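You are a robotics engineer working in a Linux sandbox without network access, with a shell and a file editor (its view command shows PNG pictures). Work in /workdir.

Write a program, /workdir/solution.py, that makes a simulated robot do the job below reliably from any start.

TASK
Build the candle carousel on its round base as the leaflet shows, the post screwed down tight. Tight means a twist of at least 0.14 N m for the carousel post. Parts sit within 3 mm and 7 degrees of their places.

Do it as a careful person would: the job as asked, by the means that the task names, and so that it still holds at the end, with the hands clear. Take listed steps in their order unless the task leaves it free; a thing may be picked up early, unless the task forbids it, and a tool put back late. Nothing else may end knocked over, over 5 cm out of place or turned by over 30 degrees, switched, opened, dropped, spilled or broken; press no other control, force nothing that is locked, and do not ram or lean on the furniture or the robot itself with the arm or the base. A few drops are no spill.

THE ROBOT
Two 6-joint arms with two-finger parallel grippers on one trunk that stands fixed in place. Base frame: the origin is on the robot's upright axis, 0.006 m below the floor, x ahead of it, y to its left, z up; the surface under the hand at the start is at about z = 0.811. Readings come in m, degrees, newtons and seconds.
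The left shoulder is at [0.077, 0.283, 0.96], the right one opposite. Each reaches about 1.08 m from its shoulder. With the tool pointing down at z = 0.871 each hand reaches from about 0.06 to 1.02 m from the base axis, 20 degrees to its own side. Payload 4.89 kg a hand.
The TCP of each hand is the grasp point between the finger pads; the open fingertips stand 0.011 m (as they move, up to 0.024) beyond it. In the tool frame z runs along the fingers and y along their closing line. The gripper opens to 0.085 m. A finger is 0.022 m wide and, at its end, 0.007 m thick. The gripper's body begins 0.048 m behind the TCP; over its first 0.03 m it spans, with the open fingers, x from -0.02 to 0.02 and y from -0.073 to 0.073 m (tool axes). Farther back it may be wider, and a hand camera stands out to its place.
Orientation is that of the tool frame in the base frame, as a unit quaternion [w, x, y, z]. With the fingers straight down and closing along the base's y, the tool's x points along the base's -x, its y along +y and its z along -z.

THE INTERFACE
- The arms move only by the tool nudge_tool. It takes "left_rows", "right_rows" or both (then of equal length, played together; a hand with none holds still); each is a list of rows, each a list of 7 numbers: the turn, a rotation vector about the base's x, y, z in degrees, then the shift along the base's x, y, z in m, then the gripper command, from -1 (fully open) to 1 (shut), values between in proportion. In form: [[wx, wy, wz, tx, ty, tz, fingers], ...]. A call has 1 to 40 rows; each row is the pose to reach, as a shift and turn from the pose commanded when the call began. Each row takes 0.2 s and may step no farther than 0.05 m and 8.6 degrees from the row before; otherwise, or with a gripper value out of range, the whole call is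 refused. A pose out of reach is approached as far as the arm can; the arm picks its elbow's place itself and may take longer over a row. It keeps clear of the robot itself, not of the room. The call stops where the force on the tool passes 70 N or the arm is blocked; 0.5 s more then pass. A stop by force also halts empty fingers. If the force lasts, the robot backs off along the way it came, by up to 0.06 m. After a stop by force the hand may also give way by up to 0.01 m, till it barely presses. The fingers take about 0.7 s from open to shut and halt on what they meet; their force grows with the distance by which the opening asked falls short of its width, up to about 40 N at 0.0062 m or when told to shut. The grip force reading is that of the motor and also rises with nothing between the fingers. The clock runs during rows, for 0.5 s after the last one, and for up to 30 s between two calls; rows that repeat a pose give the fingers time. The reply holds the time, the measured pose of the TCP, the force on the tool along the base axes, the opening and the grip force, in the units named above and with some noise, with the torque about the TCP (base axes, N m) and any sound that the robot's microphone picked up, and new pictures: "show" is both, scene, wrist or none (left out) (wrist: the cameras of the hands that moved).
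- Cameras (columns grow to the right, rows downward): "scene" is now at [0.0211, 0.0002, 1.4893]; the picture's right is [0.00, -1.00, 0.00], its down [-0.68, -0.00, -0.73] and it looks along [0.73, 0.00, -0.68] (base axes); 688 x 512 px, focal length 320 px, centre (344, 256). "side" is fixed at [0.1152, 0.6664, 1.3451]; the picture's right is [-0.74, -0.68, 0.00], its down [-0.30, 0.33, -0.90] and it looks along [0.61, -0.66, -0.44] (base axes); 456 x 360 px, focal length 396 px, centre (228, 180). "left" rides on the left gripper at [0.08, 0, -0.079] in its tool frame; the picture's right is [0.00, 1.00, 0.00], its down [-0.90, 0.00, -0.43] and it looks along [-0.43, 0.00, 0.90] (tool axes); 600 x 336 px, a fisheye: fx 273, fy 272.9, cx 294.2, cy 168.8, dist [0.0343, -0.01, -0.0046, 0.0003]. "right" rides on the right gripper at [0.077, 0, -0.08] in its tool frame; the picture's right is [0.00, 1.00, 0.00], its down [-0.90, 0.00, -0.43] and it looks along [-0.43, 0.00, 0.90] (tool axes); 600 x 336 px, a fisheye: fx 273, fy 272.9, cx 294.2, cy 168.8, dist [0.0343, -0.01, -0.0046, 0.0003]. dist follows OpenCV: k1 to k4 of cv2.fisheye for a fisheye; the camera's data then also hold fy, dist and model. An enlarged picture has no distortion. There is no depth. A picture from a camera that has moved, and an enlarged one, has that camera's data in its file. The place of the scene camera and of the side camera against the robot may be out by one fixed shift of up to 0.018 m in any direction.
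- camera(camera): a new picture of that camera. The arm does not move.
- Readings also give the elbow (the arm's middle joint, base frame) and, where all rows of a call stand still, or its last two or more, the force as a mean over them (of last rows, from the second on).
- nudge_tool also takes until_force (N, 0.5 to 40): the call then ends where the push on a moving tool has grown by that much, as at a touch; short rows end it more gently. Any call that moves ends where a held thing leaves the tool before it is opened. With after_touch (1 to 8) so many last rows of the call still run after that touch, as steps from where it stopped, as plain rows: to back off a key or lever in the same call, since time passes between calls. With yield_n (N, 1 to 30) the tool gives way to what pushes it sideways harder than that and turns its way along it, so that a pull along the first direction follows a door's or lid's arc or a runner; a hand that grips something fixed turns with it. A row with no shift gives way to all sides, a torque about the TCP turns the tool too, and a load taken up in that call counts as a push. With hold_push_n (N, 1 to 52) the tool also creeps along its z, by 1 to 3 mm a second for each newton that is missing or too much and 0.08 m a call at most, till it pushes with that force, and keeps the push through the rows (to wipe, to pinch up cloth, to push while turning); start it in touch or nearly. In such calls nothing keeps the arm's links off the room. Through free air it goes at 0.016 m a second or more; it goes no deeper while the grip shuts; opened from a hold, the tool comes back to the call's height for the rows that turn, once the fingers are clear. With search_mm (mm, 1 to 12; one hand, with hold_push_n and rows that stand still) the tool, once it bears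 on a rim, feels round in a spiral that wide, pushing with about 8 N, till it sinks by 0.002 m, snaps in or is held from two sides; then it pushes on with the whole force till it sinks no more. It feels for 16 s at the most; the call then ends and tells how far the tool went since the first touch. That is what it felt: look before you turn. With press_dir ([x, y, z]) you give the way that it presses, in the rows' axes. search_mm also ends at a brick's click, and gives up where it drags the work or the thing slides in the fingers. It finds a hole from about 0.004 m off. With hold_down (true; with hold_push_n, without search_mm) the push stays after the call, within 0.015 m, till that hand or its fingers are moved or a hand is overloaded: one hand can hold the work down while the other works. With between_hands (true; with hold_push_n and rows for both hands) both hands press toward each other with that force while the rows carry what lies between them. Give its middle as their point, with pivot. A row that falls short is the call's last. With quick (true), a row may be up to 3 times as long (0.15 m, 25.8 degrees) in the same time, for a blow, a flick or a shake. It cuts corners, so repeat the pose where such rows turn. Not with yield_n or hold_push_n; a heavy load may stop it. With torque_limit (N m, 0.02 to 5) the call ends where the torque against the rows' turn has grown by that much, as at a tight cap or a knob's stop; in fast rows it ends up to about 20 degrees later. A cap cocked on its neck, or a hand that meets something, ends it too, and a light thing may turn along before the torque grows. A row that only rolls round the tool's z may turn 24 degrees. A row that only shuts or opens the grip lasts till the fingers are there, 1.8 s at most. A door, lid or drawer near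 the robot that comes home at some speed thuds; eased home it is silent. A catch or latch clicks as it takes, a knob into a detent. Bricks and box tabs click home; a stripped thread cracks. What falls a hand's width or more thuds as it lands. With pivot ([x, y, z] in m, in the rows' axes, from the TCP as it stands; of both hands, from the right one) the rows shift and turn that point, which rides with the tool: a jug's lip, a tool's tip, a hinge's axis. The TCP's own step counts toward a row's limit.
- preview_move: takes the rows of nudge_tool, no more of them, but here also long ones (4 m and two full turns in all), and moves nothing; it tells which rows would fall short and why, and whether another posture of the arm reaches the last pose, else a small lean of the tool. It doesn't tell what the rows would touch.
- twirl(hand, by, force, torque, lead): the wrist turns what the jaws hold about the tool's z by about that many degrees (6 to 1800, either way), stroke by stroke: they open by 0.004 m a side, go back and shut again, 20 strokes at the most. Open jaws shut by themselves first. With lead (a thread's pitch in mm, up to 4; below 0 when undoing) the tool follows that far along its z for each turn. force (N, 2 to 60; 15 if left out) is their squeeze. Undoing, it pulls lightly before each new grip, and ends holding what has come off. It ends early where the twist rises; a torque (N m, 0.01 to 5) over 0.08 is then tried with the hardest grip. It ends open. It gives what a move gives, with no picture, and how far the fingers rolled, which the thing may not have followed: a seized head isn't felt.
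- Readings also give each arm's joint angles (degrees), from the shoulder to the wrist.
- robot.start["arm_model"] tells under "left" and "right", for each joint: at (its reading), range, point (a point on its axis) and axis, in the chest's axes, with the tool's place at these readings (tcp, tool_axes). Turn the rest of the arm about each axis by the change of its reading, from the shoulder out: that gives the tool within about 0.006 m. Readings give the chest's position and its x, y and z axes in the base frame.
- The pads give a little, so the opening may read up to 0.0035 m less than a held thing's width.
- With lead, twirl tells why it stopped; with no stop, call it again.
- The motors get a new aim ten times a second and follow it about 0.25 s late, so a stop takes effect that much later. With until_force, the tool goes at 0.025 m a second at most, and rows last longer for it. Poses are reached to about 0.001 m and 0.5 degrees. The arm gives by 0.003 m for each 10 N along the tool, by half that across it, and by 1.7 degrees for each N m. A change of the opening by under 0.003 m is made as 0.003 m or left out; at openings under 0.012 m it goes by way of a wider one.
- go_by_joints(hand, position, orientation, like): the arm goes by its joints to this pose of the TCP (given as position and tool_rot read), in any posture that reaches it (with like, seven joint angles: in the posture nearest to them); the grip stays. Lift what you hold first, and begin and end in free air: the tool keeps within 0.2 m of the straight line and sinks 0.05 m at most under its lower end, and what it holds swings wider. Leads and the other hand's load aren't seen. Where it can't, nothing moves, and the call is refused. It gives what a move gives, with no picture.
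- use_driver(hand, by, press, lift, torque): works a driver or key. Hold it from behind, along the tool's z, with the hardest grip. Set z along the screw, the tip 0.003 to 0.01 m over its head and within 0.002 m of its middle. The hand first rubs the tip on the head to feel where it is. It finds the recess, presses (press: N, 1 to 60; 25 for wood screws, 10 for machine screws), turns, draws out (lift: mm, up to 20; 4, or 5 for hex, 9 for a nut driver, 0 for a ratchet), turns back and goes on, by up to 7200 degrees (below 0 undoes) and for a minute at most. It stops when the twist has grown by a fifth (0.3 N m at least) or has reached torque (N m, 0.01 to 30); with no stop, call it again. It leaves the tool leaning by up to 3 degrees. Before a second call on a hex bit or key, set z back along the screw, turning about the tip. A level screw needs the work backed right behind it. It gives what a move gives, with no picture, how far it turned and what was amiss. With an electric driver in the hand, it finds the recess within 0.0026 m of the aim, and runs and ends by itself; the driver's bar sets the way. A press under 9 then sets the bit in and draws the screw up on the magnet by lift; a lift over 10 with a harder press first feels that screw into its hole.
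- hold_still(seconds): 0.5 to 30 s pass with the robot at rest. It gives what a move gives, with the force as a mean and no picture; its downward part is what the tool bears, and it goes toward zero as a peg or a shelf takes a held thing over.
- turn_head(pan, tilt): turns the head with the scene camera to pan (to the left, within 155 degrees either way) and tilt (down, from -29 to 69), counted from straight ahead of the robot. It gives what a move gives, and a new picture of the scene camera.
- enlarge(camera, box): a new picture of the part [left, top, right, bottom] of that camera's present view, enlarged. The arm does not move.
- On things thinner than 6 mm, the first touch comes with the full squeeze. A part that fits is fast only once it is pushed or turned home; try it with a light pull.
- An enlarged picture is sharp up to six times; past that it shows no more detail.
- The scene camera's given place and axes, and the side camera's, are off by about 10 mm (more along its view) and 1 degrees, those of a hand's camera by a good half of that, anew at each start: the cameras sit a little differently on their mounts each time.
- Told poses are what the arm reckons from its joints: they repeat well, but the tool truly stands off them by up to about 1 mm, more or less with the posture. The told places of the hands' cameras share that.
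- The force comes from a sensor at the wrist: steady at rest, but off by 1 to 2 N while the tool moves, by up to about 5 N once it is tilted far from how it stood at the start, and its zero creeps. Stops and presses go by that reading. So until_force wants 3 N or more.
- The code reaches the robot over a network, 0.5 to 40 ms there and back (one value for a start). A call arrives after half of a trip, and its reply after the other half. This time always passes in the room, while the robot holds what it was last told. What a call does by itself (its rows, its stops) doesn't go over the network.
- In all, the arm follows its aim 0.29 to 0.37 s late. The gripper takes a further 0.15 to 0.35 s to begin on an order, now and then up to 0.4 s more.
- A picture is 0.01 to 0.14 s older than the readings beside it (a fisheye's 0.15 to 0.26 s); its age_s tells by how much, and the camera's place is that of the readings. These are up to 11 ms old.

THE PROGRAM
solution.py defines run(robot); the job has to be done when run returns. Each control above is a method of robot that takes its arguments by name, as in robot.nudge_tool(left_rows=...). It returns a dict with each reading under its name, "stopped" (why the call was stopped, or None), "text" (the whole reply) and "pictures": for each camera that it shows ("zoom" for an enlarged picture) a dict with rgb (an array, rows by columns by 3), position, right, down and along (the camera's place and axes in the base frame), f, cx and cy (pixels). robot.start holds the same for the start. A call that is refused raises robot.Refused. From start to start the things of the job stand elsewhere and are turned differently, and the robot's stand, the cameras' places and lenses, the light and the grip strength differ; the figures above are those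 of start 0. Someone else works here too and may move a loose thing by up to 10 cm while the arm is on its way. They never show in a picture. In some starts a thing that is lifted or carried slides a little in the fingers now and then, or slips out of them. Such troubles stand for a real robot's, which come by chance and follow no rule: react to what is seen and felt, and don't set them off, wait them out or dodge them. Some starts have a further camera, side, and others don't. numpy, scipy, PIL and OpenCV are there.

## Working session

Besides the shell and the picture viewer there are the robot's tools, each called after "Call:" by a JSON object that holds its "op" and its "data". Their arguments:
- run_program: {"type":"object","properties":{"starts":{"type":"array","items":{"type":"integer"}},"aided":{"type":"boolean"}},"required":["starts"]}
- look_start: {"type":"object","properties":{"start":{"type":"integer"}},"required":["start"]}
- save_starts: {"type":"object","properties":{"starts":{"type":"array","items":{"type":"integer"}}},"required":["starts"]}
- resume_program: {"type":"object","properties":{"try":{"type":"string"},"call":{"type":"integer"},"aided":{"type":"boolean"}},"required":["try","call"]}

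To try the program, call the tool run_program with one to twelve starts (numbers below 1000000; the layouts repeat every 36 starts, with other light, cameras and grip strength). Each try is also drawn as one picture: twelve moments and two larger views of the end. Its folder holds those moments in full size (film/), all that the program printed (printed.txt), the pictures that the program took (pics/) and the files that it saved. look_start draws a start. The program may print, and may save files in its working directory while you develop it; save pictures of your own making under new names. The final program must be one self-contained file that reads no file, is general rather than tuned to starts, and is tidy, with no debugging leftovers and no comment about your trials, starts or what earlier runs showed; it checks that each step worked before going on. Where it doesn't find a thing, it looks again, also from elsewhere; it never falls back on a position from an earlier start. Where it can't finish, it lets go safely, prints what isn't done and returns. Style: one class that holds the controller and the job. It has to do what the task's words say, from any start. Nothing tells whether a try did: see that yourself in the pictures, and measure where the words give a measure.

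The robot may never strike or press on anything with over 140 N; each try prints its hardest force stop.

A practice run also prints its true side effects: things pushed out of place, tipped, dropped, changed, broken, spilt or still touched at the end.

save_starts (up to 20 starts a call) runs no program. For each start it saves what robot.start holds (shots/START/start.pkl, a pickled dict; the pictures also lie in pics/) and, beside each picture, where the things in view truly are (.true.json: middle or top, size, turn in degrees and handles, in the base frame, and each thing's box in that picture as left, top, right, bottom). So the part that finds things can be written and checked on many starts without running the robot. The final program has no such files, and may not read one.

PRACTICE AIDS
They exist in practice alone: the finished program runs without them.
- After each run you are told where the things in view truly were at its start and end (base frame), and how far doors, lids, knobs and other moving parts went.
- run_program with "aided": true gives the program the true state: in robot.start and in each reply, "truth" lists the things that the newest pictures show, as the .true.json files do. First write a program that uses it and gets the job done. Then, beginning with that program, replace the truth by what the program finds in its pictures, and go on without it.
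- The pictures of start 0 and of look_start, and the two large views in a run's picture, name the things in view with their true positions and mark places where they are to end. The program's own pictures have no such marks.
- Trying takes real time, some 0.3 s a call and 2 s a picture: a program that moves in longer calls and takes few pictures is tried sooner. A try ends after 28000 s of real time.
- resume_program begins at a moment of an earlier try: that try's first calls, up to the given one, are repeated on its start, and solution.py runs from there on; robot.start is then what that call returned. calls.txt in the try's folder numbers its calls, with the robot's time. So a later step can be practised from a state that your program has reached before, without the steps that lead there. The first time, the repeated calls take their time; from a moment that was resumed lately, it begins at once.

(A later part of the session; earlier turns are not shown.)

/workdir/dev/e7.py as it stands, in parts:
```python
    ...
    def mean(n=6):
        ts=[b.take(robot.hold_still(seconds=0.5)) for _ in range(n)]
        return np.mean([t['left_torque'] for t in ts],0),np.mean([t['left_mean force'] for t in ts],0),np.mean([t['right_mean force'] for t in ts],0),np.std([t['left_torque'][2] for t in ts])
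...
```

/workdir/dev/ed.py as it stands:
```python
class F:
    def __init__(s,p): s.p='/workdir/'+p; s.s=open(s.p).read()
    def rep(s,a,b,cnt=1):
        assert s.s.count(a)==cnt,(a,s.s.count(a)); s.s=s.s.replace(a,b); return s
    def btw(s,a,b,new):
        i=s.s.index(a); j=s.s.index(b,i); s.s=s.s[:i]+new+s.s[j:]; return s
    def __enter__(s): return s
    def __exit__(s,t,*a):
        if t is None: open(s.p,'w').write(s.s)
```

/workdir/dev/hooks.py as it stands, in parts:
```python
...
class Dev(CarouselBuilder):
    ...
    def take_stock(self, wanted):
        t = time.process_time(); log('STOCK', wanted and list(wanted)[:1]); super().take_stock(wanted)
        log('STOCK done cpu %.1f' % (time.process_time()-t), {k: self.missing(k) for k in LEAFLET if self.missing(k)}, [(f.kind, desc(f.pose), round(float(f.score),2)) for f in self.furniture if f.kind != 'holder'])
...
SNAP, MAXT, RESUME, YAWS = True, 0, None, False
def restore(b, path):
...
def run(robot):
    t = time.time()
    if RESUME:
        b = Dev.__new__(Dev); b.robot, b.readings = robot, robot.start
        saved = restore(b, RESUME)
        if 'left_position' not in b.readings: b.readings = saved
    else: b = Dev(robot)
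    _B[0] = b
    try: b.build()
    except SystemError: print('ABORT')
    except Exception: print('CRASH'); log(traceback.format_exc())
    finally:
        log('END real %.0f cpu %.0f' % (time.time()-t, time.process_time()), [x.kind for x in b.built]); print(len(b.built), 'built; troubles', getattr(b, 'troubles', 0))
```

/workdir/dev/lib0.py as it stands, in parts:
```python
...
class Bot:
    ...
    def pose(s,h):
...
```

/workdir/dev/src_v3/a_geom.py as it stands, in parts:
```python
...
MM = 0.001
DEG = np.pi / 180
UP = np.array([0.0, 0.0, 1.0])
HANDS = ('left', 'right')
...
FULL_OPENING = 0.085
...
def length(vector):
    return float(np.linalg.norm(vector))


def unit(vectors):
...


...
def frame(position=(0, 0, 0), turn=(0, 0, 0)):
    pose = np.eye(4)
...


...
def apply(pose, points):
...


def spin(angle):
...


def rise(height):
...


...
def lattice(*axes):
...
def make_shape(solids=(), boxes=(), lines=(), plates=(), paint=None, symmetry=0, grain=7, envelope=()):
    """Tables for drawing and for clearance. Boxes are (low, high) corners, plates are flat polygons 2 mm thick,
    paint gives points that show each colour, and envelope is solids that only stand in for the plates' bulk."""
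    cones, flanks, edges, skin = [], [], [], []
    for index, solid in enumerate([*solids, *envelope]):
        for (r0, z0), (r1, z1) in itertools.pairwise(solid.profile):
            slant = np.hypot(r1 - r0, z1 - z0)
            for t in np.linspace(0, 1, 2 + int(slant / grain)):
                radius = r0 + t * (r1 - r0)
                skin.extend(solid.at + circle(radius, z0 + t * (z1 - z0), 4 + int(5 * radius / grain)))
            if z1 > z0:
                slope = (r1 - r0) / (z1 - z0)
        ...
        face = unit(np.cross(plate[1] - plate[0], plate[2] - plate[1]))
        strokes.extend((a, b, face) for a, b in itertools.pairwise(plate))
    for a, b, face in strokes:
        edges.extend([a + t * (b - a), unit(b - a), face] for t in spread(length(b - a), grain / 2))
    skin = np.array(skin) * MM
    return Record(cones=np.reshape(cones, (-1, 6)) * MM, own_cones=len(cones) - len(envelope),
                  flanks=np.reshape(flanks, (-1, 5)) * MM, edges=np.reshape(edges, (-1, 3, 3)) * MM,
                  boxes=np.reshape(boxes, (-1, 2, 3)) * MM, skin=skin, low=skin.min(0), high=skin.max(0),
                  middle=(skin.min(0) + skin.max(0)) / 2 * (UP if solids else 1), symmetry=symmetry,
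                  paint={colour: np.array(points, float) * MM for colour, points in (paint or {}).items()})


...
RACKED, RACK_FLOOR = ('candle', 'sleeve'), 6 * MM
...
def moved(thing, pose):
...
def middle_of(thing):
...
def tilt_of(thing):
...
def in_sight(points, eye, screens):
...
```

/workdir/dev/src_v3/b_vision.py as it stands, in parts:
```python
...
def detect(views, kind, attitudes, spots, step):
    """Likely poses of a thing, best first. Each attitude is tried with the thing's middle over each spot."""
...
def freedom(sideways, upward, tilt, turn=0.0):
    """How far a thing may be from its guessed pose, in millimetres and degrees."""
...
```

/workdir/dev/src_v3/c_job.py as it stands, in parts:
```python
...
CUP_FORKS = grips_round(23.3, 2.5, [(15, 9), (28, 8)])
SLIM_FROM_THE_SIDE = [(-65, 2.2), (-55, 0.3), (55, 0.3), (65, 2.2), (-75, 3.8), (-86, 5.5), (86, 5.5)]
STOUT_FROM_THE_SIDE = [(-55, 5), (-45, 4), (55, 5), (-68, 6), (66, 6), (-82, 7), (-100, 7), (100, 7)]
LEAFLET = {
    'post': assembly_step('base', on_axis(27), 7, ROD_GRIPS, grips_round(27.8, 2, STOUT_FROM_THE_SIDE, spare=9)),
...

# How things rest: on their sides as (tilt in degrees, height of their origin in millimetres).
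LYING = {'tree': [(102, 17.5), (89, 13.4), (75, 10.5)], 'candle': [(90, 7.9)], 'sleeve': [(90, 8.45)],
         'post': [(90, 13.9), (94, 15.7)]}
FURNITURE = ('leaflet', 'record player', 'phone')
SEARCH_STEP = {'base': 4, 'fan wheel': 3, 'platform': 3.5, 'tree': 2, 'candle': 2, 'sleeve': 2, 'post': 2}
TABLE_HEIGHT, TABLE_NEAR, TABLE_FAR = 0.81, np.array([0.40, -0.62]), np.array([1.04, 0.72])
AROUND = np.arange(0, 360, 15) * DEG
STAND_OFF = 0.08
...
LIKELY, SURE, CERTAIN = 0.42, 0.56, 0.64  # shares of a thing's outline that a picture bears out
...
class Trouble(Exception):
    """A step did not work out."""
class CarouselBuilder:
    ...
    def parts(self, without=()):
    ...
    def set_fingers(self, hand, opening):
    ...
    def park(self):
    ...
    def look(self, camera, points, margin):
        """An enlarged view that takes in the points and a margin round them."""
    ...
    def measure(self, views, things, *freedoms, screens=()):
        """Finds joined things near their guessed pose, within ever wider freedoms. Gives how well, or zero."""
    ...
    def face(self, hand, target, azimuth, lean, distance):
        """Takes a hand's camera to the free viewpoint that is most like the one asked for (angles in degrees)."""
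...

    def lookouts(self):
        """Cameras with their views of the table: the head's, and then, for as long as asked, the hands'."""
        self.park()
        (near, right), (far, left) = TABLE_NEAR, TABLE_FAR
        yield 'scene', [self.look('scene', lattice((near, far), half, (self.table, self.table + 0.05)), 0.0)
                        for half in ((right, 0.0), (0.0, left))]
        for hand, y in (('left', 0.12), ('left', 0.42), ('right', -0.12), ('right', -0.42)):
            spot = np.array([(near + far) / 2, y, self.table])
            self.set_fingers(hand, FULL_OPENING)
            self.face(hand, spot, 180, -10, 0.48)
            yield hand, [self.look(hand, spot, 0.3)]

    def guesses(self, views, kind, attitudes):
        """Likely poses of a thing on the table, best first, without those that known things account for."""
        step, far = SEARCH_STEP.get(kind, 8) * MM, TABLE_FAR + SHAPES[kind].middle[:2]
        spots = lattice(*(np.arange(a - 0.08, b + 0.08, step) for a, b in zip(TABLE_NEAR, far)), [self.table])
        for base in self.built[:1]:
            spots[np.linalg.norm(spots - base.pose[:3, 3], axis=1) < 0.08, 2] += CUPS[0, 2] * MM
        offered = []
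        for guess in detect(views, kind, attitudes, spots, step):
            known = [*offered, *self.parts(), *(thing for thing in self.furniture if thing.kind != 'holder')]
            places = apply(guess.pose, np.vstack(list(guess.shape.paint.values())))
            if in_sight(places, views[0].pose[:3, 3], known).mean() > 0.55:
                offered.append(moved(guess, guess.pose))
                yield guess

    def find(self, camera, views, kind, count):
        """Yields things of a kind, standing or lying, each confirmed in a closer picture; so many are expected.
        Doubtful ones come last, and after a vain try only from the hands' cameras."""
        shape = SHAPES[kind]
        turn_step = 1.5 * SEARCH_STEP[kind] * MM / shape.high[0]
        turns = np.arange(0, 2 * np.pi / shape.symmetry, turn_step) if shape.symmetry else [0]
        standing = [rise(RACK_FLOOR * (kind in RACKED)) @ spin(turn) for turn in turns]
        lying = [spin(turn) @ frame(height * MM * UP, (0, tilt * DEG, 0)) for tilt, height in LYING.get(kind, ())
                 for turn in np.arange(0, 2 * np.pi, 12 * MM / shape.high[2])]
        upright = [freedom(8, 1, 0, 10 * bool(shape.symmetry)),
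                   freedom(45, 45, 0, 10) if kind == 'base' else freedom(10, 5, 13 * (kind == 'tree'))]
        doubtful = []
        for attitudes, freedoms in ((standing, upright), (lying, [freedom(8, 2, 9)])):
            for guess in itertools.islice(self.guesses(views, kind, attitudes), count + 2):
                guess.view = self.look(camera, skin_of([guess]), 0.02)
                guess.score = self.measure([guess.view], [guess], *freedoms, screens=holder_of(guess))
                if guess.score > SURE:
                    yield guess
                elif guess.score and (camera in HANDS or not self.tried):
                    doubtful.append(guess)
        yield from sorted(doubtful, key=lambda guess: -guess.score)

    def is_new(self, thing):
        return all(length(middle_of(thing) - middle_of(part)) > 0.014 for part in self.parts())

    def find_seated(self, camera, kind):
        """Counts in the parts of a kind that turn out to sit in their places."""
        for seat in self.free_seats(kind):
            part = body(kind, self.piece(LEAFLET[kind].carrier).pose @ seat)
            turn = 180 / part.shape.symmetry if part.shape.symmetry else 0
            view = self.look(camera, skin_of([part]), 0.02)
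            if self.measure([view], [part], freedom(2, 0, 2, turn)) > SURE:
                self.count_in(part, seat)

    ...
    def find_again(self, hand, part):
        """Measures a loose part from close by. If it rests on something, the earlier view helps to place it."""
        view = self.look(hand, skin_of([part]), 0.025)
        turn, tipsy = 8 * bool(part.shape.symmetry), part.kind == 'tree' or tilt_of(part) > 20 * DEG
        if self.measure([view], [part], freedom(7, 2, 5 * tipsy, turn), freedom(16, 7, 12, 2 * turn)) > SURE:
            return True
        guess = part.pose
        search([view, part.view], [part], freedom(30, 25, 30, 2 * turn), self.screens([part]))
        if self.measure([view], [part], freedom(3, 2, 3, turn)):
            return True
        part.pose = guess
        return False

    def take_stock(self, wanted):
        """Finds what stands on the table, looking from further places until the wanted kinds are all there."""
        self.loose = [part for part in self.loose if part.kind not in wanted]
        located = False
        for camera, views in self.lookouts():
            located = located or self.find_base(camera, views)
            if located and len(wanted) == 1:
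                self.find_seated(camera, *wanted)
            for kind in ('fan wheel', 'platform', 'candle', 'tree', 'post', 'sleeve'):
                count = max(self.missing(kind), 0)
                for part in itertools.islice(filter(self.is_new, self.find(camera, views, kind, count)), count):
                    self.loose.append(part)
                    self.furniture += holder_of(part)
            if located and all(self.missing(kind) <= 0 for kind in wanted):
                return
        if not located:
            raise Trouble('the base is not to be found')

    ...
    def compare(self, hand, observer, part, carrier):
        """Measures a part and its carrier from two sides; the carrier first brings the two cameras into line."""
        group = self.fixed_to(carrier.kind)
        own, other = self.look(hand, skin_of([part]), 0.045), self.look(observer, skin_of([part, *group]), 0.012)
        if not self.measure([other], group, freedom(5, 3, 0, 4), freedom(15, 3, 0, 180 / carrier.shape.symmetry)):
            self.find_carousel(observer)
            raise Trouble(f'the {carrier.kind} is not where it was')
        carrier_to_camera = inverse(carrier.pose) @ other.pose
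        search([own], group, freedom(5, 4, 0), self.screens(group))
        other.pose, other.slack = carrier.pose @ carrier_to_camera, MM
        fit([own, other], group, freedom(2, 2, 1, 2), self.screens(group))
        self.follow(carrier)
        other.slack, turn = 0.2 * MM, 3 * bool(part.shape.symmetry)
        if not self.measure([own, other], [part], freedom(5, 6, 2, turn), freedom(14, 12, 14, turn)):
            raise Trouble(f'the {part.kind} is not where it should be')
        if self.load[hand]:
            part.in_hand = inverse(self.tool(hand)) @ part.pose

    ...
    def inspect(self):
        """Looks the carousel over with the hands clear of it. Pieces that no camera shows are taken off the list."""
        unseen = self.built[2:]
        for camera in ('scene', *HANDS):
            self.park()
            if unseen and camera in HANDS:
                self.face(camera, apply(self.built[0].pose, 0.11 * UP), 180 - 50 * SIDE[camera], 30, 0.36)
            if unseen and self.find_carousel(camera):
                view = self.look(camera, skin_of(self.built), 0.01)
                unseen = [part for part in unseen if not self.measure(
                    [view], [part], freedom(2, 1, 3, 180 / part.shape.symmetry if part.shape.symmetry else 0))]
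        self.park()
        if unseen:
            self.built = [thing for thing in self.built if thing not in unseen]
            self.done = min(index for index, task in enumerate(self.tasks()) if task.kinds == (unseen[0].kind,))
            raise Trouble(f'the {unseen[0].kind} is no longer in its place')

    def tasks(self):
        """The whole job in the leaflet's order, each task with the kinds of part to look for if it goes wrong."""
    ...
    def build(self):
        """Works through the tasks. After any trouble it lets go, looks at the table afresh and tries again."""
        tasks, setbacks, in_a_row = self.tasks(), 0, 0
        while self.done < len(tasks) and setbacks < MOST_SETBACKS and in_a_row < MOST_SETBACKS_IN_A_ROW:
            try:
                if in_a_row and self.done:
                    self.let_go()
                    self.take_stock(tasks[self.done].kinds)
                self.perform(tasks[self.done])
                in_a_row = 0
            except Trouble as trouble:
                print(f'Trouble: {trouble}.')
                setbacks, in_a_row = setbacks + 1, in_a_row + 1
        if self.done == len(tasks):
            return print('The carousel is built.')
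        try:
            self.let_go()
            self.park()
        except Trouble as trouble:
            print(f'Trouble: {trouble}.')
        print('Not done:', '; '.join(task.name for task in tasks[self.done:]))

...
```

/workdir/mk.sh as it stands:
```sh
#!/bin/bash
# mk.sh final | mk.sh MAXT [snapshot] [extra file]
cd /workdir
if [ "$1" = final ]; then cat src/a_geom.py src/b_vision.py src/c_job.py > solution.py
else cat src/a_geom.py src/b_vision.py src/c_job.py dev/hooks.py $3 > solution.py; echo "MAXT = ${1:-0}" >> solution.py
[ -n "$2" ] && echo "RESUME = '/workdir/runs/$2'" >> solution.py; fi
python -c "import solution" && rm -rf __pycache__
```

View /workdir/dev/a.png

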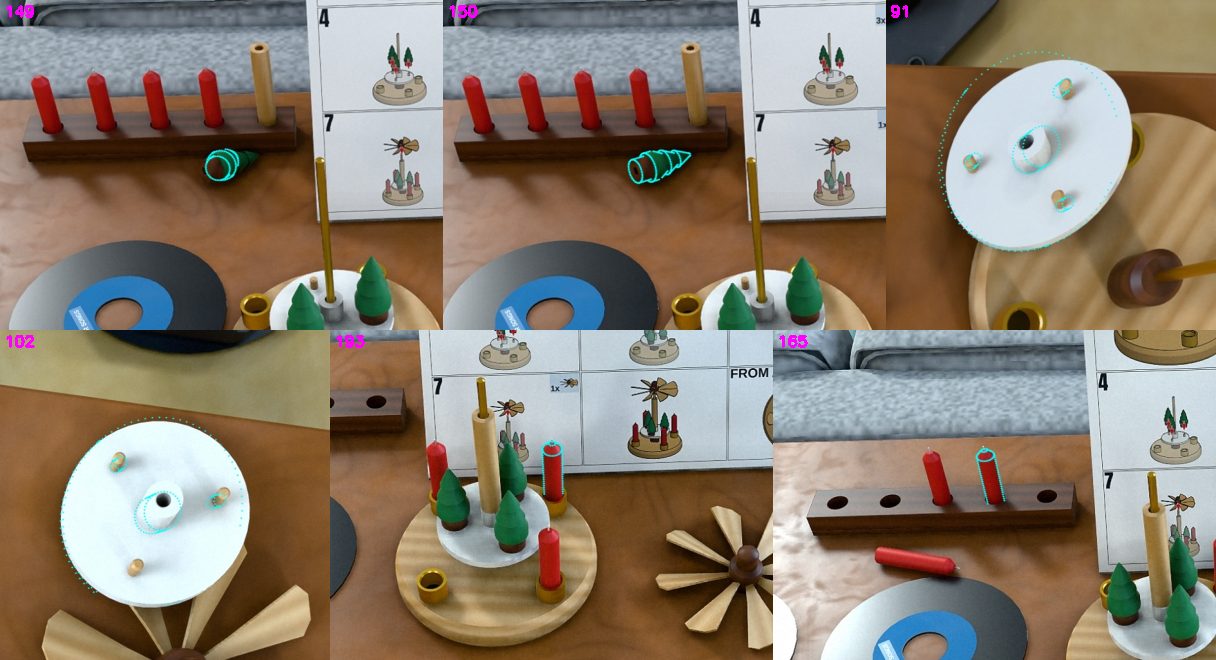

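```bash
cd /workdir && python - <<'E'
exec(open('dev/ed.py').read())
with F('src/a_geom.py') as f:
    f.rep("""                  middle=(skin.min(0) + skin.max(0)) / 2 * (UP if solids else 1), symmetry=symmetry,
""","""                  middle=(skin.min(0) + skin.max(0)) / 2 * (UP if solids else 1),
                  any_turn=180 / symmetry if symmetry else 0,
""")
    f.rep('''    paint gives points that show each colour, and envelope is solids that only stand in for the plates' bulk."""''',
          '''    paint gives points that show each colour, and envelope is solids that only stand in for the plates' bulk.
    A shape with no symmetry given is round; else any_turn degrees either way cover all the ways it can face."""''')
with F('src/c_job.py') as f:
    f.rep("""SLIM_FROM_THE_SIDE = [(-65, 2.2), (-55, 0.3), (55, 0.3), (65, 2.2), (-75, 3.8), (-86, 5.5), (86, 5.5)]
STOUT_FROM_THE_SIDE = [(-55, 5), (-45, 4), (55, 5), (-68, 6), (66, 6), (-82, 7), (-100, 7), (100, 7)]
""","""SLIM_FROM_THE_SIDE = [(-65, 2.2), (-55, 0.3), (55, 0.3), (65, 2.2), (-75, 3.8), (-86, 5.5), (86, 5.5), (-118, 1.5),
                      (118, 1.5)]
STOUT_FROM_THE_SIDE = [(-55, 5), (-45, 4), (55, 5), (-68, 6), (66, 6), (-82, 7), (-100, 7), (100, 7), (-125, 6),
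                       (125, 6), (140, 7)]
""")
    f.rep("""# How things rest: on their sides as (tilt in degrees, height of their origin in millimetres).""","""# How things may rest when they are not upright on the table: (tilt in degrees, height of the origin in millimetres).""")
    f.rep("""         'post': [(90, 13.9), (94, 15.7)]}""","""         'post': [(90, 13.9), (94, 15.7)], 'platform': [(15, 13), (32, 26), (5, 24)], 'fan wheel': [(8, 10), (20, 26)]}""")
    f.btw("    def lookouts(self):","    def guesses(",'''    def lookouts(self, first):
        """The cameras with their views of the table, one place after another for as long as asked."""
        (near, right), (far, left) = TABLE_NEAR, TABLE_FAR
        for camera, y in itertools.islice(itertools.cycle(LOOKOUTS), first, first + len(LOOKOUTS)):
            if camera in HANDS:
                spot = np.array([(near + far) / 2, y, self.table])
                self.set_fingers(camera, FULL_OPENING)
                self.face(camera, spot, 180, -10, 0.48)
                yield camera, [self.look(camera, spot, 0.3)]
            else:
                self.park()
                yield camera, [self.look(camera, lattice((near, far), half, (self.table, self.table + 0.05)), 0.0)
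                               for half in ((right, y), (y, left))]

''')
    f.rep("""AROUND = np.arange""","""LOOKOUTS = (('scene', 0.0), ('left', 0.12), ('left', 0.42), ('right', -0.12), ('right', -0.42))
AROUND = np.arange""")
    f.btw("        offered = []\n","    def find(self",'''        offered, eye = [], views[0].pose[:3, 3]
        for guess in detect(views, kind, attitudes, spots, step):
            known = [*offered, *self.parts(), *(thing for thing in self.furniture if thing.kind != 'holder')]
            alike = [thing for thing in self.parts() if thing.kind == kind]
            places = apply(guess.pose, np.vstack(list(guess.shape.paint.values())))
            if (in_sight(places, eye, known) & in_sight(places + 0.1 * unit(places - eye), eye, alike)).mean() > 0.55:
                offered.append(moved(guess, guess.pose))
                yield guess

''')
    f.btw("        turn_step = 1.5 * SEARCH_STEP","            for guess in itertools.islice(self.guesses(views, kind, attitudes), count + 2)",'''        turn_step = 1.5 * SEARCH_STEP[kind] * MM / shape.high[0] if shape.any_turn else 12 * MM / shape.high[2]
        turns = np.arange(0, 2 * np.pi, turn_step)
        standing = [rise(RACK_FLOOR * (kind in RACKED)) @ spin(turn) for turn in turns if turn <= 2 * shape.any_turn * DEG]
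        lying = [spin(turn) @ frame(height * MM * UP, (0, tilt * DEG, 0))
                 for tilt, height in LYING.get(kind, ()) for turn in turns]
        upright = [freedom(8, 1, 0, min(shape.any_turn, 10)),
                   freedom(45, 45, 0, 10) if kind == 'base' else freedom(10, 5, 13 * (kind == 'tree'))]
        fallen = [freedom(8, 2, 9, shape.any_turn), freedom(14, 12, 14, shape.any_turn)]
        doubtful = []
        for attitudes, freedoms in ((standing, upright), (lying, fallen)):
''')
    f.btw("    def is_new(","    def find_seated(",'''    def is_new(self, thing):
        """Whether a thing just found is neither in a known part's place nor in line with one of its own kind."""
        ray = unit(middle_of(thing) - thing.view.pose[:3, 3])
        offsets = [(middle_of(part) - middle_of(thing), part.kind == thing.kind) for part in self.parts()]
        return all(length(np.cross(offset, ray) if alike else offset) > 0.012 for offset, alike in offsets)

''')
    f.rep("""            turn = 180 / part.shape.symmetry if part.shape.symmetry else 0
""","")
    f.rep("freedom(2, 0, 2, turn)) > SURE","freedom(2, 0, 2, part.shape.any_turn)) > SURE")
    f.rep("turn, tipsy = 8 * bool(part.shape.symmetry), part.kind == 'tree' or tilt_of(part) > 20 * DEG","turn, tipsy = min(part.shape.any_turn, 8), part.kind == 'tree' or tilt_of(part) > 4 * DEG")
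    f.rep("def take_stock(self, wanted):","def take_stock(self, wanted, first_lookout=0):")
    f.rep("in self.lookouts():","in self.lookouts(first_lookout):")
    f.rep("180 / carrier.shape.symmetry","carrier.shape.any_turn")
    f.rep("3 * bool(part.shape.symmetry)","min(part.shape.any_turn, 3)")
    f.rep("""                unseen = [part for part in unseen if not self.measure(
                    [view], [part], freedom(2, 1, 3, 180 / part.shape.symmetry if part.shape.symmetry else 0))]""","""                unseen = [part for part in unseen
                          if not self.measure([view], [part], freedom(2, 1, 3, part.shape.any_turn))]""")
    f.rep("self.take_stock(tasks[self.done].kinds)","self.take_stock(tasks[self.done].kinds, in_a_row - 1)")
with F('dev/hooks.py') as f:
    f.rep("def take_stock(self, wanted):","def take_stock(self, wanted, *a):")
    f.rep("super().take_stock(wanted)","super().take_stock(wanted, *a)")
E
grep -n "symmetry" src/*.py; cat > dev/stock.py <<'E'
# practice only: begins with the recovery from a trouble
_Dev2 = Dev
class Dev(_Dev2):
    fresh = True
    def perform(self, task):
        if self.fresh:
            self.fresh = False; self.goal = self.done + NSTEPS; raise Trouble('resumed')
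        if self.done >= self.goal: raise SystemError
        return super().perform(task)
NSTEPS = 1
E
./mk.sh 5 024_start18/snap197.pkl dev/stock.py; ls runs/024_start18/snap19* runs/024_start22/snap22* runs/024_start20/snap37* runs/024_start15/snap53*
```

```text
src/a_geom.py:126:def make_shape(solids=(), boxes=(), lines=(), plates=(), paint=None, symmetry=0, grain=7, envelope=()):
src/a_geom.py:129:    A shape with no symmetry given is round; else any_turn degrees either way cover all the ways it can face."""
src/a_geom.py:160:                  any_turn=180 / symmetry if symmetry else 0,
src/a_geom.py:184:        paint={'pine': [*circle(30, 24, 4), *circle(68, 24, 4)]}, symmetry=4),
src/a_geom.py:192:        paint={'white': [*circle(36, 6, 3, np.pi / 3), *circle(22, 6, 3, np.pi / 3), (0, 0, 8)]}, symmetry=3),
src/a_geom.py:208:        paint={'pine': circle(58, 11, 8), 'walnut': on_axis(20, 26, 32)}, symmetry=8),
runs/024_start15/snap537.pkl
runs/024_start15/snap538.pkl
runs/024_start18/snap197.pkl
runs/024_start20/snap370.pkl
runs/024_start20/snap371.pkl
runs/024_start20/snap379.pkl
runs/024_start22/snap221.pkl
```

Call:
{"op": "resume_program", "data": {"try": "024_start18", "call": 197, "aided": true}}

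```text
start 18: the program ran to its end; ended at 488 s after 53 calls; force stops 0; side effects: none; picture: runs/028_start18/film.png
truly, at the start (base frame, m): carousel base middle [0.548, 0.08, 0.828], turned 166.0 degrees; carousel platform middle [0.569, -0.283, 0.818], turned 80.0 degrees; toy fir tree middle [0.561, 0.289, 0.839], turned 47.0 degrees; toy fir tree middle [0.565, 0.244, 0.839], turned -90.0 degrees; toy fir tree middle [0.753, 0.326, 0.837], turned 0.0 degrees; carousel sleeve middle [0.84, 0.194, 0.862], turned -89.0 degrees; carousel fan wheel middle [0.564, -0.134, 0.827], turned -88.0 degrees; short red candle middle [0.837, 0.394, 0.851], turned -89.0 degrees; short red candle middle [0.838, 0.344, 0.851], turned -89.0 degrees; short red candle middle [0.838, 0.294, 0.851], turned -89.0 degrees; short red candle middle [0.839, 0.244, 0.851], turned -89.0 degrees; carousel post middle [0.777, 0.44, 0.9], turned -94.0 degrees; candle carousel leaflet middle [0.769, -0.14, 0.94], turned -93.0 degrees; slow waltzes record middle [0.596, 0.478, 0.808], turned -1.0 degrees; tonearm middle [0.714, 0.667, 0.919], turned to 0.0 degrees (shut 0.0, open 39.0); tonearm needle middle [0.57, 0.671, 0.912], slid to 0.0001 (shut 0.0, open 0.012)
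truly, at the end (base frame, m): carousel base middle [0.549, 0.083, 0.828], turned 155.0 degrees; carousel platform middle [0.548, 0.083, 0.872], turned 124.0 degrees; toy fir tree middle [0.561, 0.289, 0.839], turned 47.0 degrees; toy fir tree middle [0.565, 0.244, 0.839], turned -90.0 degrees; toy fir tree middle [0.753, 0.326, 0.837], turned 0.0 degrees; carousel sleeve middle [0.84, 0.194, 0.862], turned -89.0 degrees; carousel fan wheel middle [0.564, -0.134, 0.827], turned -88.0 degrees; short red candle middle [0.837, 0.394, 0.851], turned -89.0 degrees; short red candle middle [0.838, 0.344, 0.851], turned -89.0 degrees; short red candle middle [0.838, 0.294, 0.851], turned -89.0 degrees; short red candle middle [0.839, 0.244, 0.851], turned -89.0 degrees; carousel post middle [0.549, 0.083, 0.924], turned -176.0 degrees; harbor songs record middle [0.592, 0.278, 0.808], turned 29.0 degrees; candle carousel leaflet middle [0.769, -0.14, 0.94], turned -93.0 degrees; sideboard top right drawer middle [0.591, -0.017, 0.655], slid to 0.0 (shut 0.0, open 0.29); candle block middle [0.838, 0.294, 0.819], turned -89.0 degrees
truly, parts that move: tonearm turns from 0 (shut) to 39 (open) degrees: 0 at the start, 0 to 0 on the way, 0 at the end; tonearm needle slides from 0 (shut) to 12 (open) mm: 0.1 at the start, 0.1 to 0.1 on the way, 0.1 at the end; desk phone zero key slides from 0 (shut) to 2 (open) mm: -0 at the start, -0 to -0 on the way, -0 at the end; sideboard top right drawer slides from 0 (shut) to 290 (open) mm: 0 at the start, 0 to 0 on the way, 0 at the end
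Trouble: resumed.
ABORT
3 built; troubles 1
```

```bash
cd /workdir && grep -v route runs/028_start18/log.txt | cut -c1-150 | head -40; python - <<'E'
exec(open('dev/ed.py').read())
with F('dev/hooks.py') as f:
    f.rep("""        saved = restore(b, RESUME)
""","""        def off(path):
            s = pickle.load(open(path, 'rb')); st = robot.start
            if 'left_position' in st: return length(np.subtract(st['left_position'], s['readings']['left_position'])) + abs(st['clock'] - s['readings']['clock']) / 100
            if 'scene' in st['pictures']: return length(np.subtract(st['pictures']['scene']['position'], s['lenses']['scene']['position']))
            return min(length(np.subtract(st['pictures']['zoom']['position'], s['readings'][h + '_position'])) for h in HANDS)
        saved = restore(b, min(['/workdir/runs/' + p for p in RESUME.replace('/workdir/runs/', '').split(',')], key=off))
""")
E
./mk.sh 6 024_start22/snap221.pkl,024_start20/snap371.pkl,024_start15/snap538.pkl dev/stock.py
```

```text
 368.4 c197 TROUBLE Trouble: resumed.
 372.4 c200 STOCK ['platform']
 376.3 c204      fit o001 base [548.7  82.5 805.9] t[-0.1 -0. ] y65 share 0.73 col 0.79
 376.3 c205      fit o002 platform [548.9  82.7 860.3] t[-0.1  0.6] y67 share 0.08 col 0.10
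 376.3 c206      fit o003 platform [498.7  11.6 806.1] t[-0.5 -0.1] y9 share 0.15 col 0.69 det 0.19
 376.3 c206      fit o004 platform [502.2  12.9 801.1] t[-0.1  0.2] y20 share 0.14 col 0.81 det 0.19
 376.3 c207      fit o005 platform [1108.5  398.   805.4] t[-0.  -0.2] y79 share 0.20 col 0.88 det 0.16
 376.3 c207      fit o006 platform [1105.2  392.4  810.8] t[-0.7  0.1] y85 share 0.15 col 0.89 det 0.16
 376.3 c208      fit o007 platform [1104.7  103.1  807.3] t[-0.6 -0.8] y101 share 0.21 col 0.83 det 0.15
 376.3 c208      fit o008 platform [1106.9  103.   805.8] t[-0.7 -0.3] y92 share 0.15 col 0.85 det 0.15
 376.3 c209      fit o009 platform [488.9  21.9 831.5] t[-12.  -31.4] y-85 share 0.84 col 0.85 det 0.38
 376.3 c209 STOCK done cpu 60.6 {} [('leaflet', '[ 671.6 -135.5  806.2] t[0. 0.] y-3', 0.88), ('record player', '[502.  611.8 806.2] t[0. 0.] y-3', 0.
 376.3 c209 STEP 4 fit platform 1 of 1
 376.3 c209 PLAN platform left cost 0.63 take [474.   8. 859.] lean 49@-166 cam@135 cpu 0.5
 424.5 c212      fit o010 platform [489.2  21.5 831.8] t[-12.  -31.6] y-85 share 0.81 col 0.95
 433.5 c216   clasp left w 17.7 of 18.0 36.0 [1.3, -2.2, 0.1]
 446.6 c223      fit o011 base [548.9  83.  806.7] t[-0.1  0. ] y65 share 0.80 col 0.85
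 446.6 c223      fit o012 base [549.4  82.  806.3] t[-0. -0.] y65 share 0.82 col 0.84 slack [-0.9  0.3  1. ]
 446.6 c223      fit o013 platform [ 548.2   81.7 1035.5] t[0.4 0.5] y-86 share 0.75 col 0.93 slack [0.  0.2 0.3]
 446.6 c223   COMPARE platform held off [ -0.6   0.8 175.2] t[ 0.7 -0.1] y-151 inhand change [ 0.7 -0.1  0.5] t[-0.4  0.5] y0
 453.0 c229      fit o014 base [548.5  82.8 807.1] t[-0.1  0. ] y65 share 0.80 col 0.85
 453.0 c229      fit o015 base [549.1  82.1 806.7] t[-0. -0.] y65 share 0.81 col 0.84 slack [ 0.6 -0.2 -1.1]
 453.0 c229      fit o016 platform [ 548.5   83.  1017.9] t[ 0.  -0.5] y-86 share 0.74 col 0.90 slack [-0.1  0.  -0.1]
 453.0 c229   COMPARE platform held off [  0.7   0.9 157.2] t[-0.4 -0.2] y-151 inhand change [-0.2 -0.1 -0.1] t[ 0.1 -0. ] y0
 457.7 c234      fit o017 base [548.6  82.8 807.1] t[-0.1  0. ] y65 share 0.79 col 0.85
 457.7 c234      fit o018 base [549.1  81.9 806.2] t[-0. -0.] y65 share 0.81 col 0.84 slack [-0.2 -0.2 -0.1]
 457.7 c234      fit o019 platform [ 548.9   81.6 1018.5] t[-0.  0.] y-86 share 0.73 col 0.86 slack [0.  0.1 0.2]
 457.7 c234   COMPARE platform held off [ -0.3   0.  158.3] t[0. 0.] y-151 inhand change [ 0.4 -0.1 -0.2] t[-0.2  0. ] y-0
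 483.7 c246   LOWER platform bears at -0.1 [ 0.   0.7 -0.1] t[0. 0.] y-151 [0.5, -0.7, 1.8] True
 487.7 c250      fit o020 base [548.4  83.  806.9] t[ 0.  -0.1] y65 share 0.75 col 0.88
 487.7 c250      fit o021 base [549.   82.  806.5] t[-0. -0.] y65 share 0.79 col 0.82 slack [ 0.4 -0.3 -0.2]
 487.7 c250      fit o022 platform [548.5  82.4 860.4] t[-0.  -0.1] y-86 share 0.83 col 0.97 slack [-0.1  0.  -0.1]
 487.7 c250   COMPARE platform FREE off [ 0.3  0.6 -0.1] t[-0. -0.] y-151 inhand change [-0.2  0.1  0.3] t[ 0.1 -0. ] y0
 487.7 c250 END real 150 cpu 70 ['base', 'post', 'platform']
```

Call:
{"op": "resume_program", "data": {"try": "024_start22", "call": 221, "aided": true}}

```text
start 22: the program ran to its end; ended at 586 s after 47 calls; force stops 1, the hardest at 70 N; side effects: none; picture: runs/029_start22/film.png
truly, at the start (base frame, m): carousel base middle [0.646, -0.068, 0.82], turned -100.0 degrees; carousel platform middle [0.569, -0.43, 0.811], turned 24.0 degrees; toy fir tree middle [0.743, 0.193, 0.832], turned 91.0 degrees; toy fir tree middle [0.858, 0.126, 0.83], turned -92.0 degrees; toy fir tree middle [0.753, 0.051, 0.83], turned -90.0 degrees; carousel sleeve middle [0.901, 0.05, 0.855], turned -98.0 degrees; carousel fan wheel middle [0.622, -0.261, 0.82], turned -104.0 degrees; short red candle middle [0.929, 0.248, 0.844], turned -98.0 degrees; short red candle middle [0.922, 0.198, 0.844], turned -98.0 degrees; short red candle middle [0.915, 0.149, 0.844], turned -98.0 degrees; short red candle middle [0.908, 0.099, 0.844], turned -98.0 degrees; carousel post middle [0.875, 0.284, 0.892], turned -86.0 degrees; candle carousel leaflet middle [0.837, -0.26, 0.932], turned -96.0 degrees; handset middle [0.701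, -0.564, 0.865], turned -97.0 degrees; slow waltzes record middle [0.715, 0.347, 0.801], turned -7.0 degrees; harbor songs record middle [0.695, 0.154, 0.801], turned 25.0 degrees
truly, at the end (base frame, m): carousel base middle [0.645, -0.067, 0.82], turned -106.0 degrees; carousel platform middle [0.645, -0.067, 0.865], turned 102.0 degrees; toy fir tree middle [0.743, 0.193, 0.832], turned 91.0 degrees; toy fir tree middle [0.858, 0.126, 0.83], turned -92.0 degrees; toy fir tree middle [0.753, 0.051, 0.83], turned -90.0 degrees; carousel sleeve middle [0.901, 0.05, 0.855], turned -98.0 degrees; carousel fan wheel middle [0.624, -0.26, 0.82], turned -107.0 degrees; short red candle middle [0.929, 0.248, 0.844], turned -98.0 degrees; short red candle middle [0.922, 0.198, 0.844], turned -98.0 degrees; short red candle middle [0.915, 0.149, 0.844], turned -98.0 degrees; short red candle middle [0.908, 0.099, 0.844], turned -98.0 degrees; carousel post middle [0.645, -0.067, 0.916], turned -5.0 degrees; harbor songs record middle [0.695, 0.154, 0.801], turned 25.0 degrees; candle carousel leaflet middle [0.837, -0.26, 0.932], turned -96.0 degrees; sideboard top right drawer middle [0.662, -0.145, 0.648], slid to 0.0 (shut 0.0, open 0.29); candle block middle [0.915, 0.149, 0.812], turned -98.0 degrees
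truly, parts that move: sideboard top right drawer slides from 0 (shut) to 290 (open) mm: 0 at the start, 0 to 0 on the way, 0 at the end; sideboard middle right drawer slides from 0 (shut) to 290 (open) mm: 0 at the start, 0 to 0 on the way, 0 at the end; desk phone zero key slides from 0 (shut) to 2 (open) mm: -0 at the start, -0 to -0 on the way, -0 at the end; desk phone nine key slides from 0 (shut) to 2 (open) mm: -0 at the start, -0 to -0 on the way, -0 at the end; tonearm needle slides from 0 (shut) to 12 (open) mm: 0.1 at the start, 0.1 to 0.1 on the way, 0.1 at the end
Trouble: resumed.
ABORT
3 built; troubles 1
```

Call:
{"op": "resume_program", "data": {"try": "024_start20", "call": 371, "aided": true}}

```text
start 20: the program ran to its end; ended at 747 s after 68 calls; force stops 1, the hardest at 70 N; side effects: none; picture: runs/030_start20/film.png
truly, at the start (base frame, m): carousel base middle [0.566, 0.196, 0.826], turned 51.0 degrees; carousel platform middle [0.659, -0.195, 0.816], turned -91.0 degrees; toy fir tree middle [0.74, 0.386, 0.835], turned 169.0 degrees; toy fir tree middle [0.715, 0.479, 0.835], turned 87.0 degrees; toy fir tree middle [0.537, 0.564, 0.837], turned -161.0 degrees; carousel sleeve middle [0.825, 0.325, 0.86], turned -76.0 degrees; carousel fan wheel middle [0.634, -0.025, 0.825], turned -74.0 degrees; short red candle middle [0.775, 0.518, 0.849], turned -76.0 degrees; short red candle middle [0.788, 0.47, 0.849], turned -76.0 degrees; short red candle middle [0.8, 0.422, 0.849], turned -76.0 degrees; short red candle middle [0.813, 0.373, 0.849], turned -76.0 degrees; carousel post middle [0.654, 0.567, 0.898], turned -67.0 degrees; slow waltzes record middle [0.493, 0.597, 0.806], turned 9.0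 degrees; harbor songs record middle [0.582, 0.381, 0.806], turned 43.0 degrees; tonearm needle middle [0.461, 0.756, 0.91], slid to 0.0001 (shut 0.0, open 0.012); record player volume knob middle [0.388, 0.757, 0.841], turned to 0.0 degrees (shut 0.0, open 200.0)
truly, at the end (base frame, m): carousel base middle [0.565, 0.195, 0.826], turned 32.0 degrees; carousel platform middle [0.565, 0.195, 0.87], turned -111.0 degrees; toy fir tree middle [0.589, 0.215, 0.895], turned 125.0 degrees; toy fir tree middle [0.535, 0.206, 0.895], turned 47.0 degrees; toy fir tree middle [0.57, 0.165, 0.895], turned -141.0 degrees; carousel sleeve middle [0.825, 0.325, 0.86], turned -76.0 degrees; carousel fan wheel middle [0.634, -0.025, 0.825], turned -74.0 degrees; short red candle middle [0.775, 0.518, 0.849], turned -76.0 degrees; short red candle middle [0.788, 0.47, 0.849], turned -76.0 degrees; short red candle middle [0.8, 0.422, 0.849], turned -76.0 degrees; short red candle middle [0.813, 0.373, 0.849], turned -76.0 degrees; carousel post middle [0.565, 0.195, 0.922], turned -134.0 degrees; harbor songs record middle [0.582, 0.381, 0.806], turned 43.0 degrees; candle block middle [0.8, 0.422, 0.817], turned -76.0 degrees; candle carousel leaflet middle [0.862, 0.069, 0.938], turned -76.0 degrees; slow waltzes record middle [0.493, 0.597, 0.806], turned 9.0 degrees
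truly, parts that move: tonearm needle slides from 0 (shut) to 12 (open) mm: 0.1 at the start, 0.1 to 0.1 on the way, 0.1 at the end; record player volume knob turns from 0 (shut) to 200 (open) degrees: 0 at the start, 0 to 0 on the way, 0 at the end; sideboard top right drawer slides from 0 (shut) to 290 (open) mm: 0 at the start, 0 to 0 on the way, 0 at the end; tonearm turns from 0 (shut) to 39 (open) degrees: 0 at the start, 0 to 0 on the way, 0 at the end; desk phone zero key slides from 0 (shut) to 2 (open) mm: -0 at the start, -0 to -0 on the way, -0 at the end; desk phone nine key slides from 0 (shut) to 2 (open) mm: -0 at the start, -0 to -0 on the way, -0 at the end; sideboard top left drawer slides from 0 (shut) to 290 (open) mm: 0 at the start, 0 to 0 on the way, 0 at the end
Trouble: resumed.
Trouble: the tree cannot be seated as it is held.
ABORT
6 built; troubles 2
```

Call:
{"op": "resume_program", "data": {"try": "024_start15", "call": 538, "aided": true}}

```text
start 15: the program ran to its end; ended at 1249 s after 206 calls; force stops 0; side effects: none; picture: runs/031_start15/film.png
truly, at the start (base frame, m): carousel base middle [0.613, -0.03, 0.817], turned -96.0 degrees; carousel platform middle [0.553, -0.4, 0.808], turned 94.0 degrees; toy fir tree middle [0.588, 0.12, 0.829], turned 133.0 degrees; toy fir tree middle [0.858, 0.322, 0.827], turned 83.0 degrees; toy fir tree middle [0.71, 0.186, 0.829], turned -16.0 degrees; carousel sleeve middle [0.818, 0.066, 0.852], turned -96.0 degrees; carousel fan wheel middle [0.566, -0.235, 0.817], turned -1.0 degrees; short red candle middle [0.84, 0.265, 0.841], turned -96.0 degrees; short red candle middle [0.834, 0.215, 0.841], turned -96.0 degrees; short red candle middle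 [0.829, 0.165, 0.841], turned -96.0 degrees; short red candle middle [0.824, 0.116, 0.841], turned -96.0 degrees; carousel post middle [0.915, 0.268, 0.889], turned -128.0 degrees; tonearm needle middle [0.673, 0.569, 0.902], slid to 0.0001 (shut 0.0, open 0.012); slow waltzes record middle [0.681, 0.374, 0.798], turned -6.0 degrees; candle carousel leaflet middle [0.799, -0.197, 0.93], turned -96.0 degrees; tonearm middle [0.815, 0.552, 0.908], turned to 0.0 degrees (shut 0.0, open 39.0)
truly, at the end (base frame, m): carousel base middle [0.614, -0.03, 0.817], turned -99.0 degrees; carousel platform middle [0.613, -0.03, 0.862], turned 175.0 degrees; toy fir tree middle [0.638, -0.048, 0.887], turned -135.0 degrees; toy fir tree middle [0.616, 0.001, 0.887], turned 124.0 degrees; toy fir tree middle [0.585, -0.043, 0.887], turned -9.0 degrees; carousel sleeve middle [0.614, -0.03, 0.922], turned -81.0 degrees; carousel fan wheel middle [0.566, -0.235, 0.817], turned -1.0 degrees; short red candle middle [0.653, -0.085, 0.859], turned 29.0 degrees; short red candle middle [0.558, 0.09, 0.805], turned -51.0 degrees; short red candle middle [0.559, -0.07, 0.859], turned -48.0 degrees; short red candle middle [0.668, 0.01, 0.859], turned 153.0 degrees; carousel post middle [0.614, -0.03, 0.914], turned -134.0 degrees; tonearm needle middle [0.673, 0.569, 0.902], slid to 0.0001 (shut 0.0, open 0.012); handset middle [0.673, -0.537, 0.863], turned -97.0 degrees; record player volume knob middle [0.604, 0.594, 0.833], turned to 0.0 degrees (shut 0.0, open 200.0)
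truly, parts that move: tonearm needle slides from 0 (shut) to 12 (open) mm: 0.1 at the start, 0.1 to 0.1 on the way, 0.1 at the end; tonearm turns from 0 (shut) to 39 (open) degrees: 0 at the start, 0 to 0 on the way, 0 at the end; record player volume knob turns from 0 (shut) to 200 (open) degrees: 0 at the start, 0 to 0 on the way, 0 at the end; sideboard top right drawer slides from 0 (shut) to 290 (open) mm: 0 at the start, 0 to 0 on the way, 0 at the end; desk phone zero key slides from 0 (shut) to 2 (open) mm: -0 at the start, -0 to -0 on the way, -0 at the end; desk phone nine key slides from 0 (shut) to 2 (open) mm: -0 at the start, -0 to -0 on the way, -0 at the end; sideboard top left drawer slides from 0 (shut) to 290 (open) mm: 0 at the start, 0 to 0 on the way, 0 at the end
Trouble: resumed.
Trouble: the candle cannot be seated as it is held.
Trouble: the candle cannot be seated as it is held.
Trouble: the candle cannot be seated as it is held.
Trouble: the candle does not go home.
Trouble: there is no candle that a hand can take.
Trouble: there is no candle that a hand can take.
ABORT
10 built; troubles 7
```

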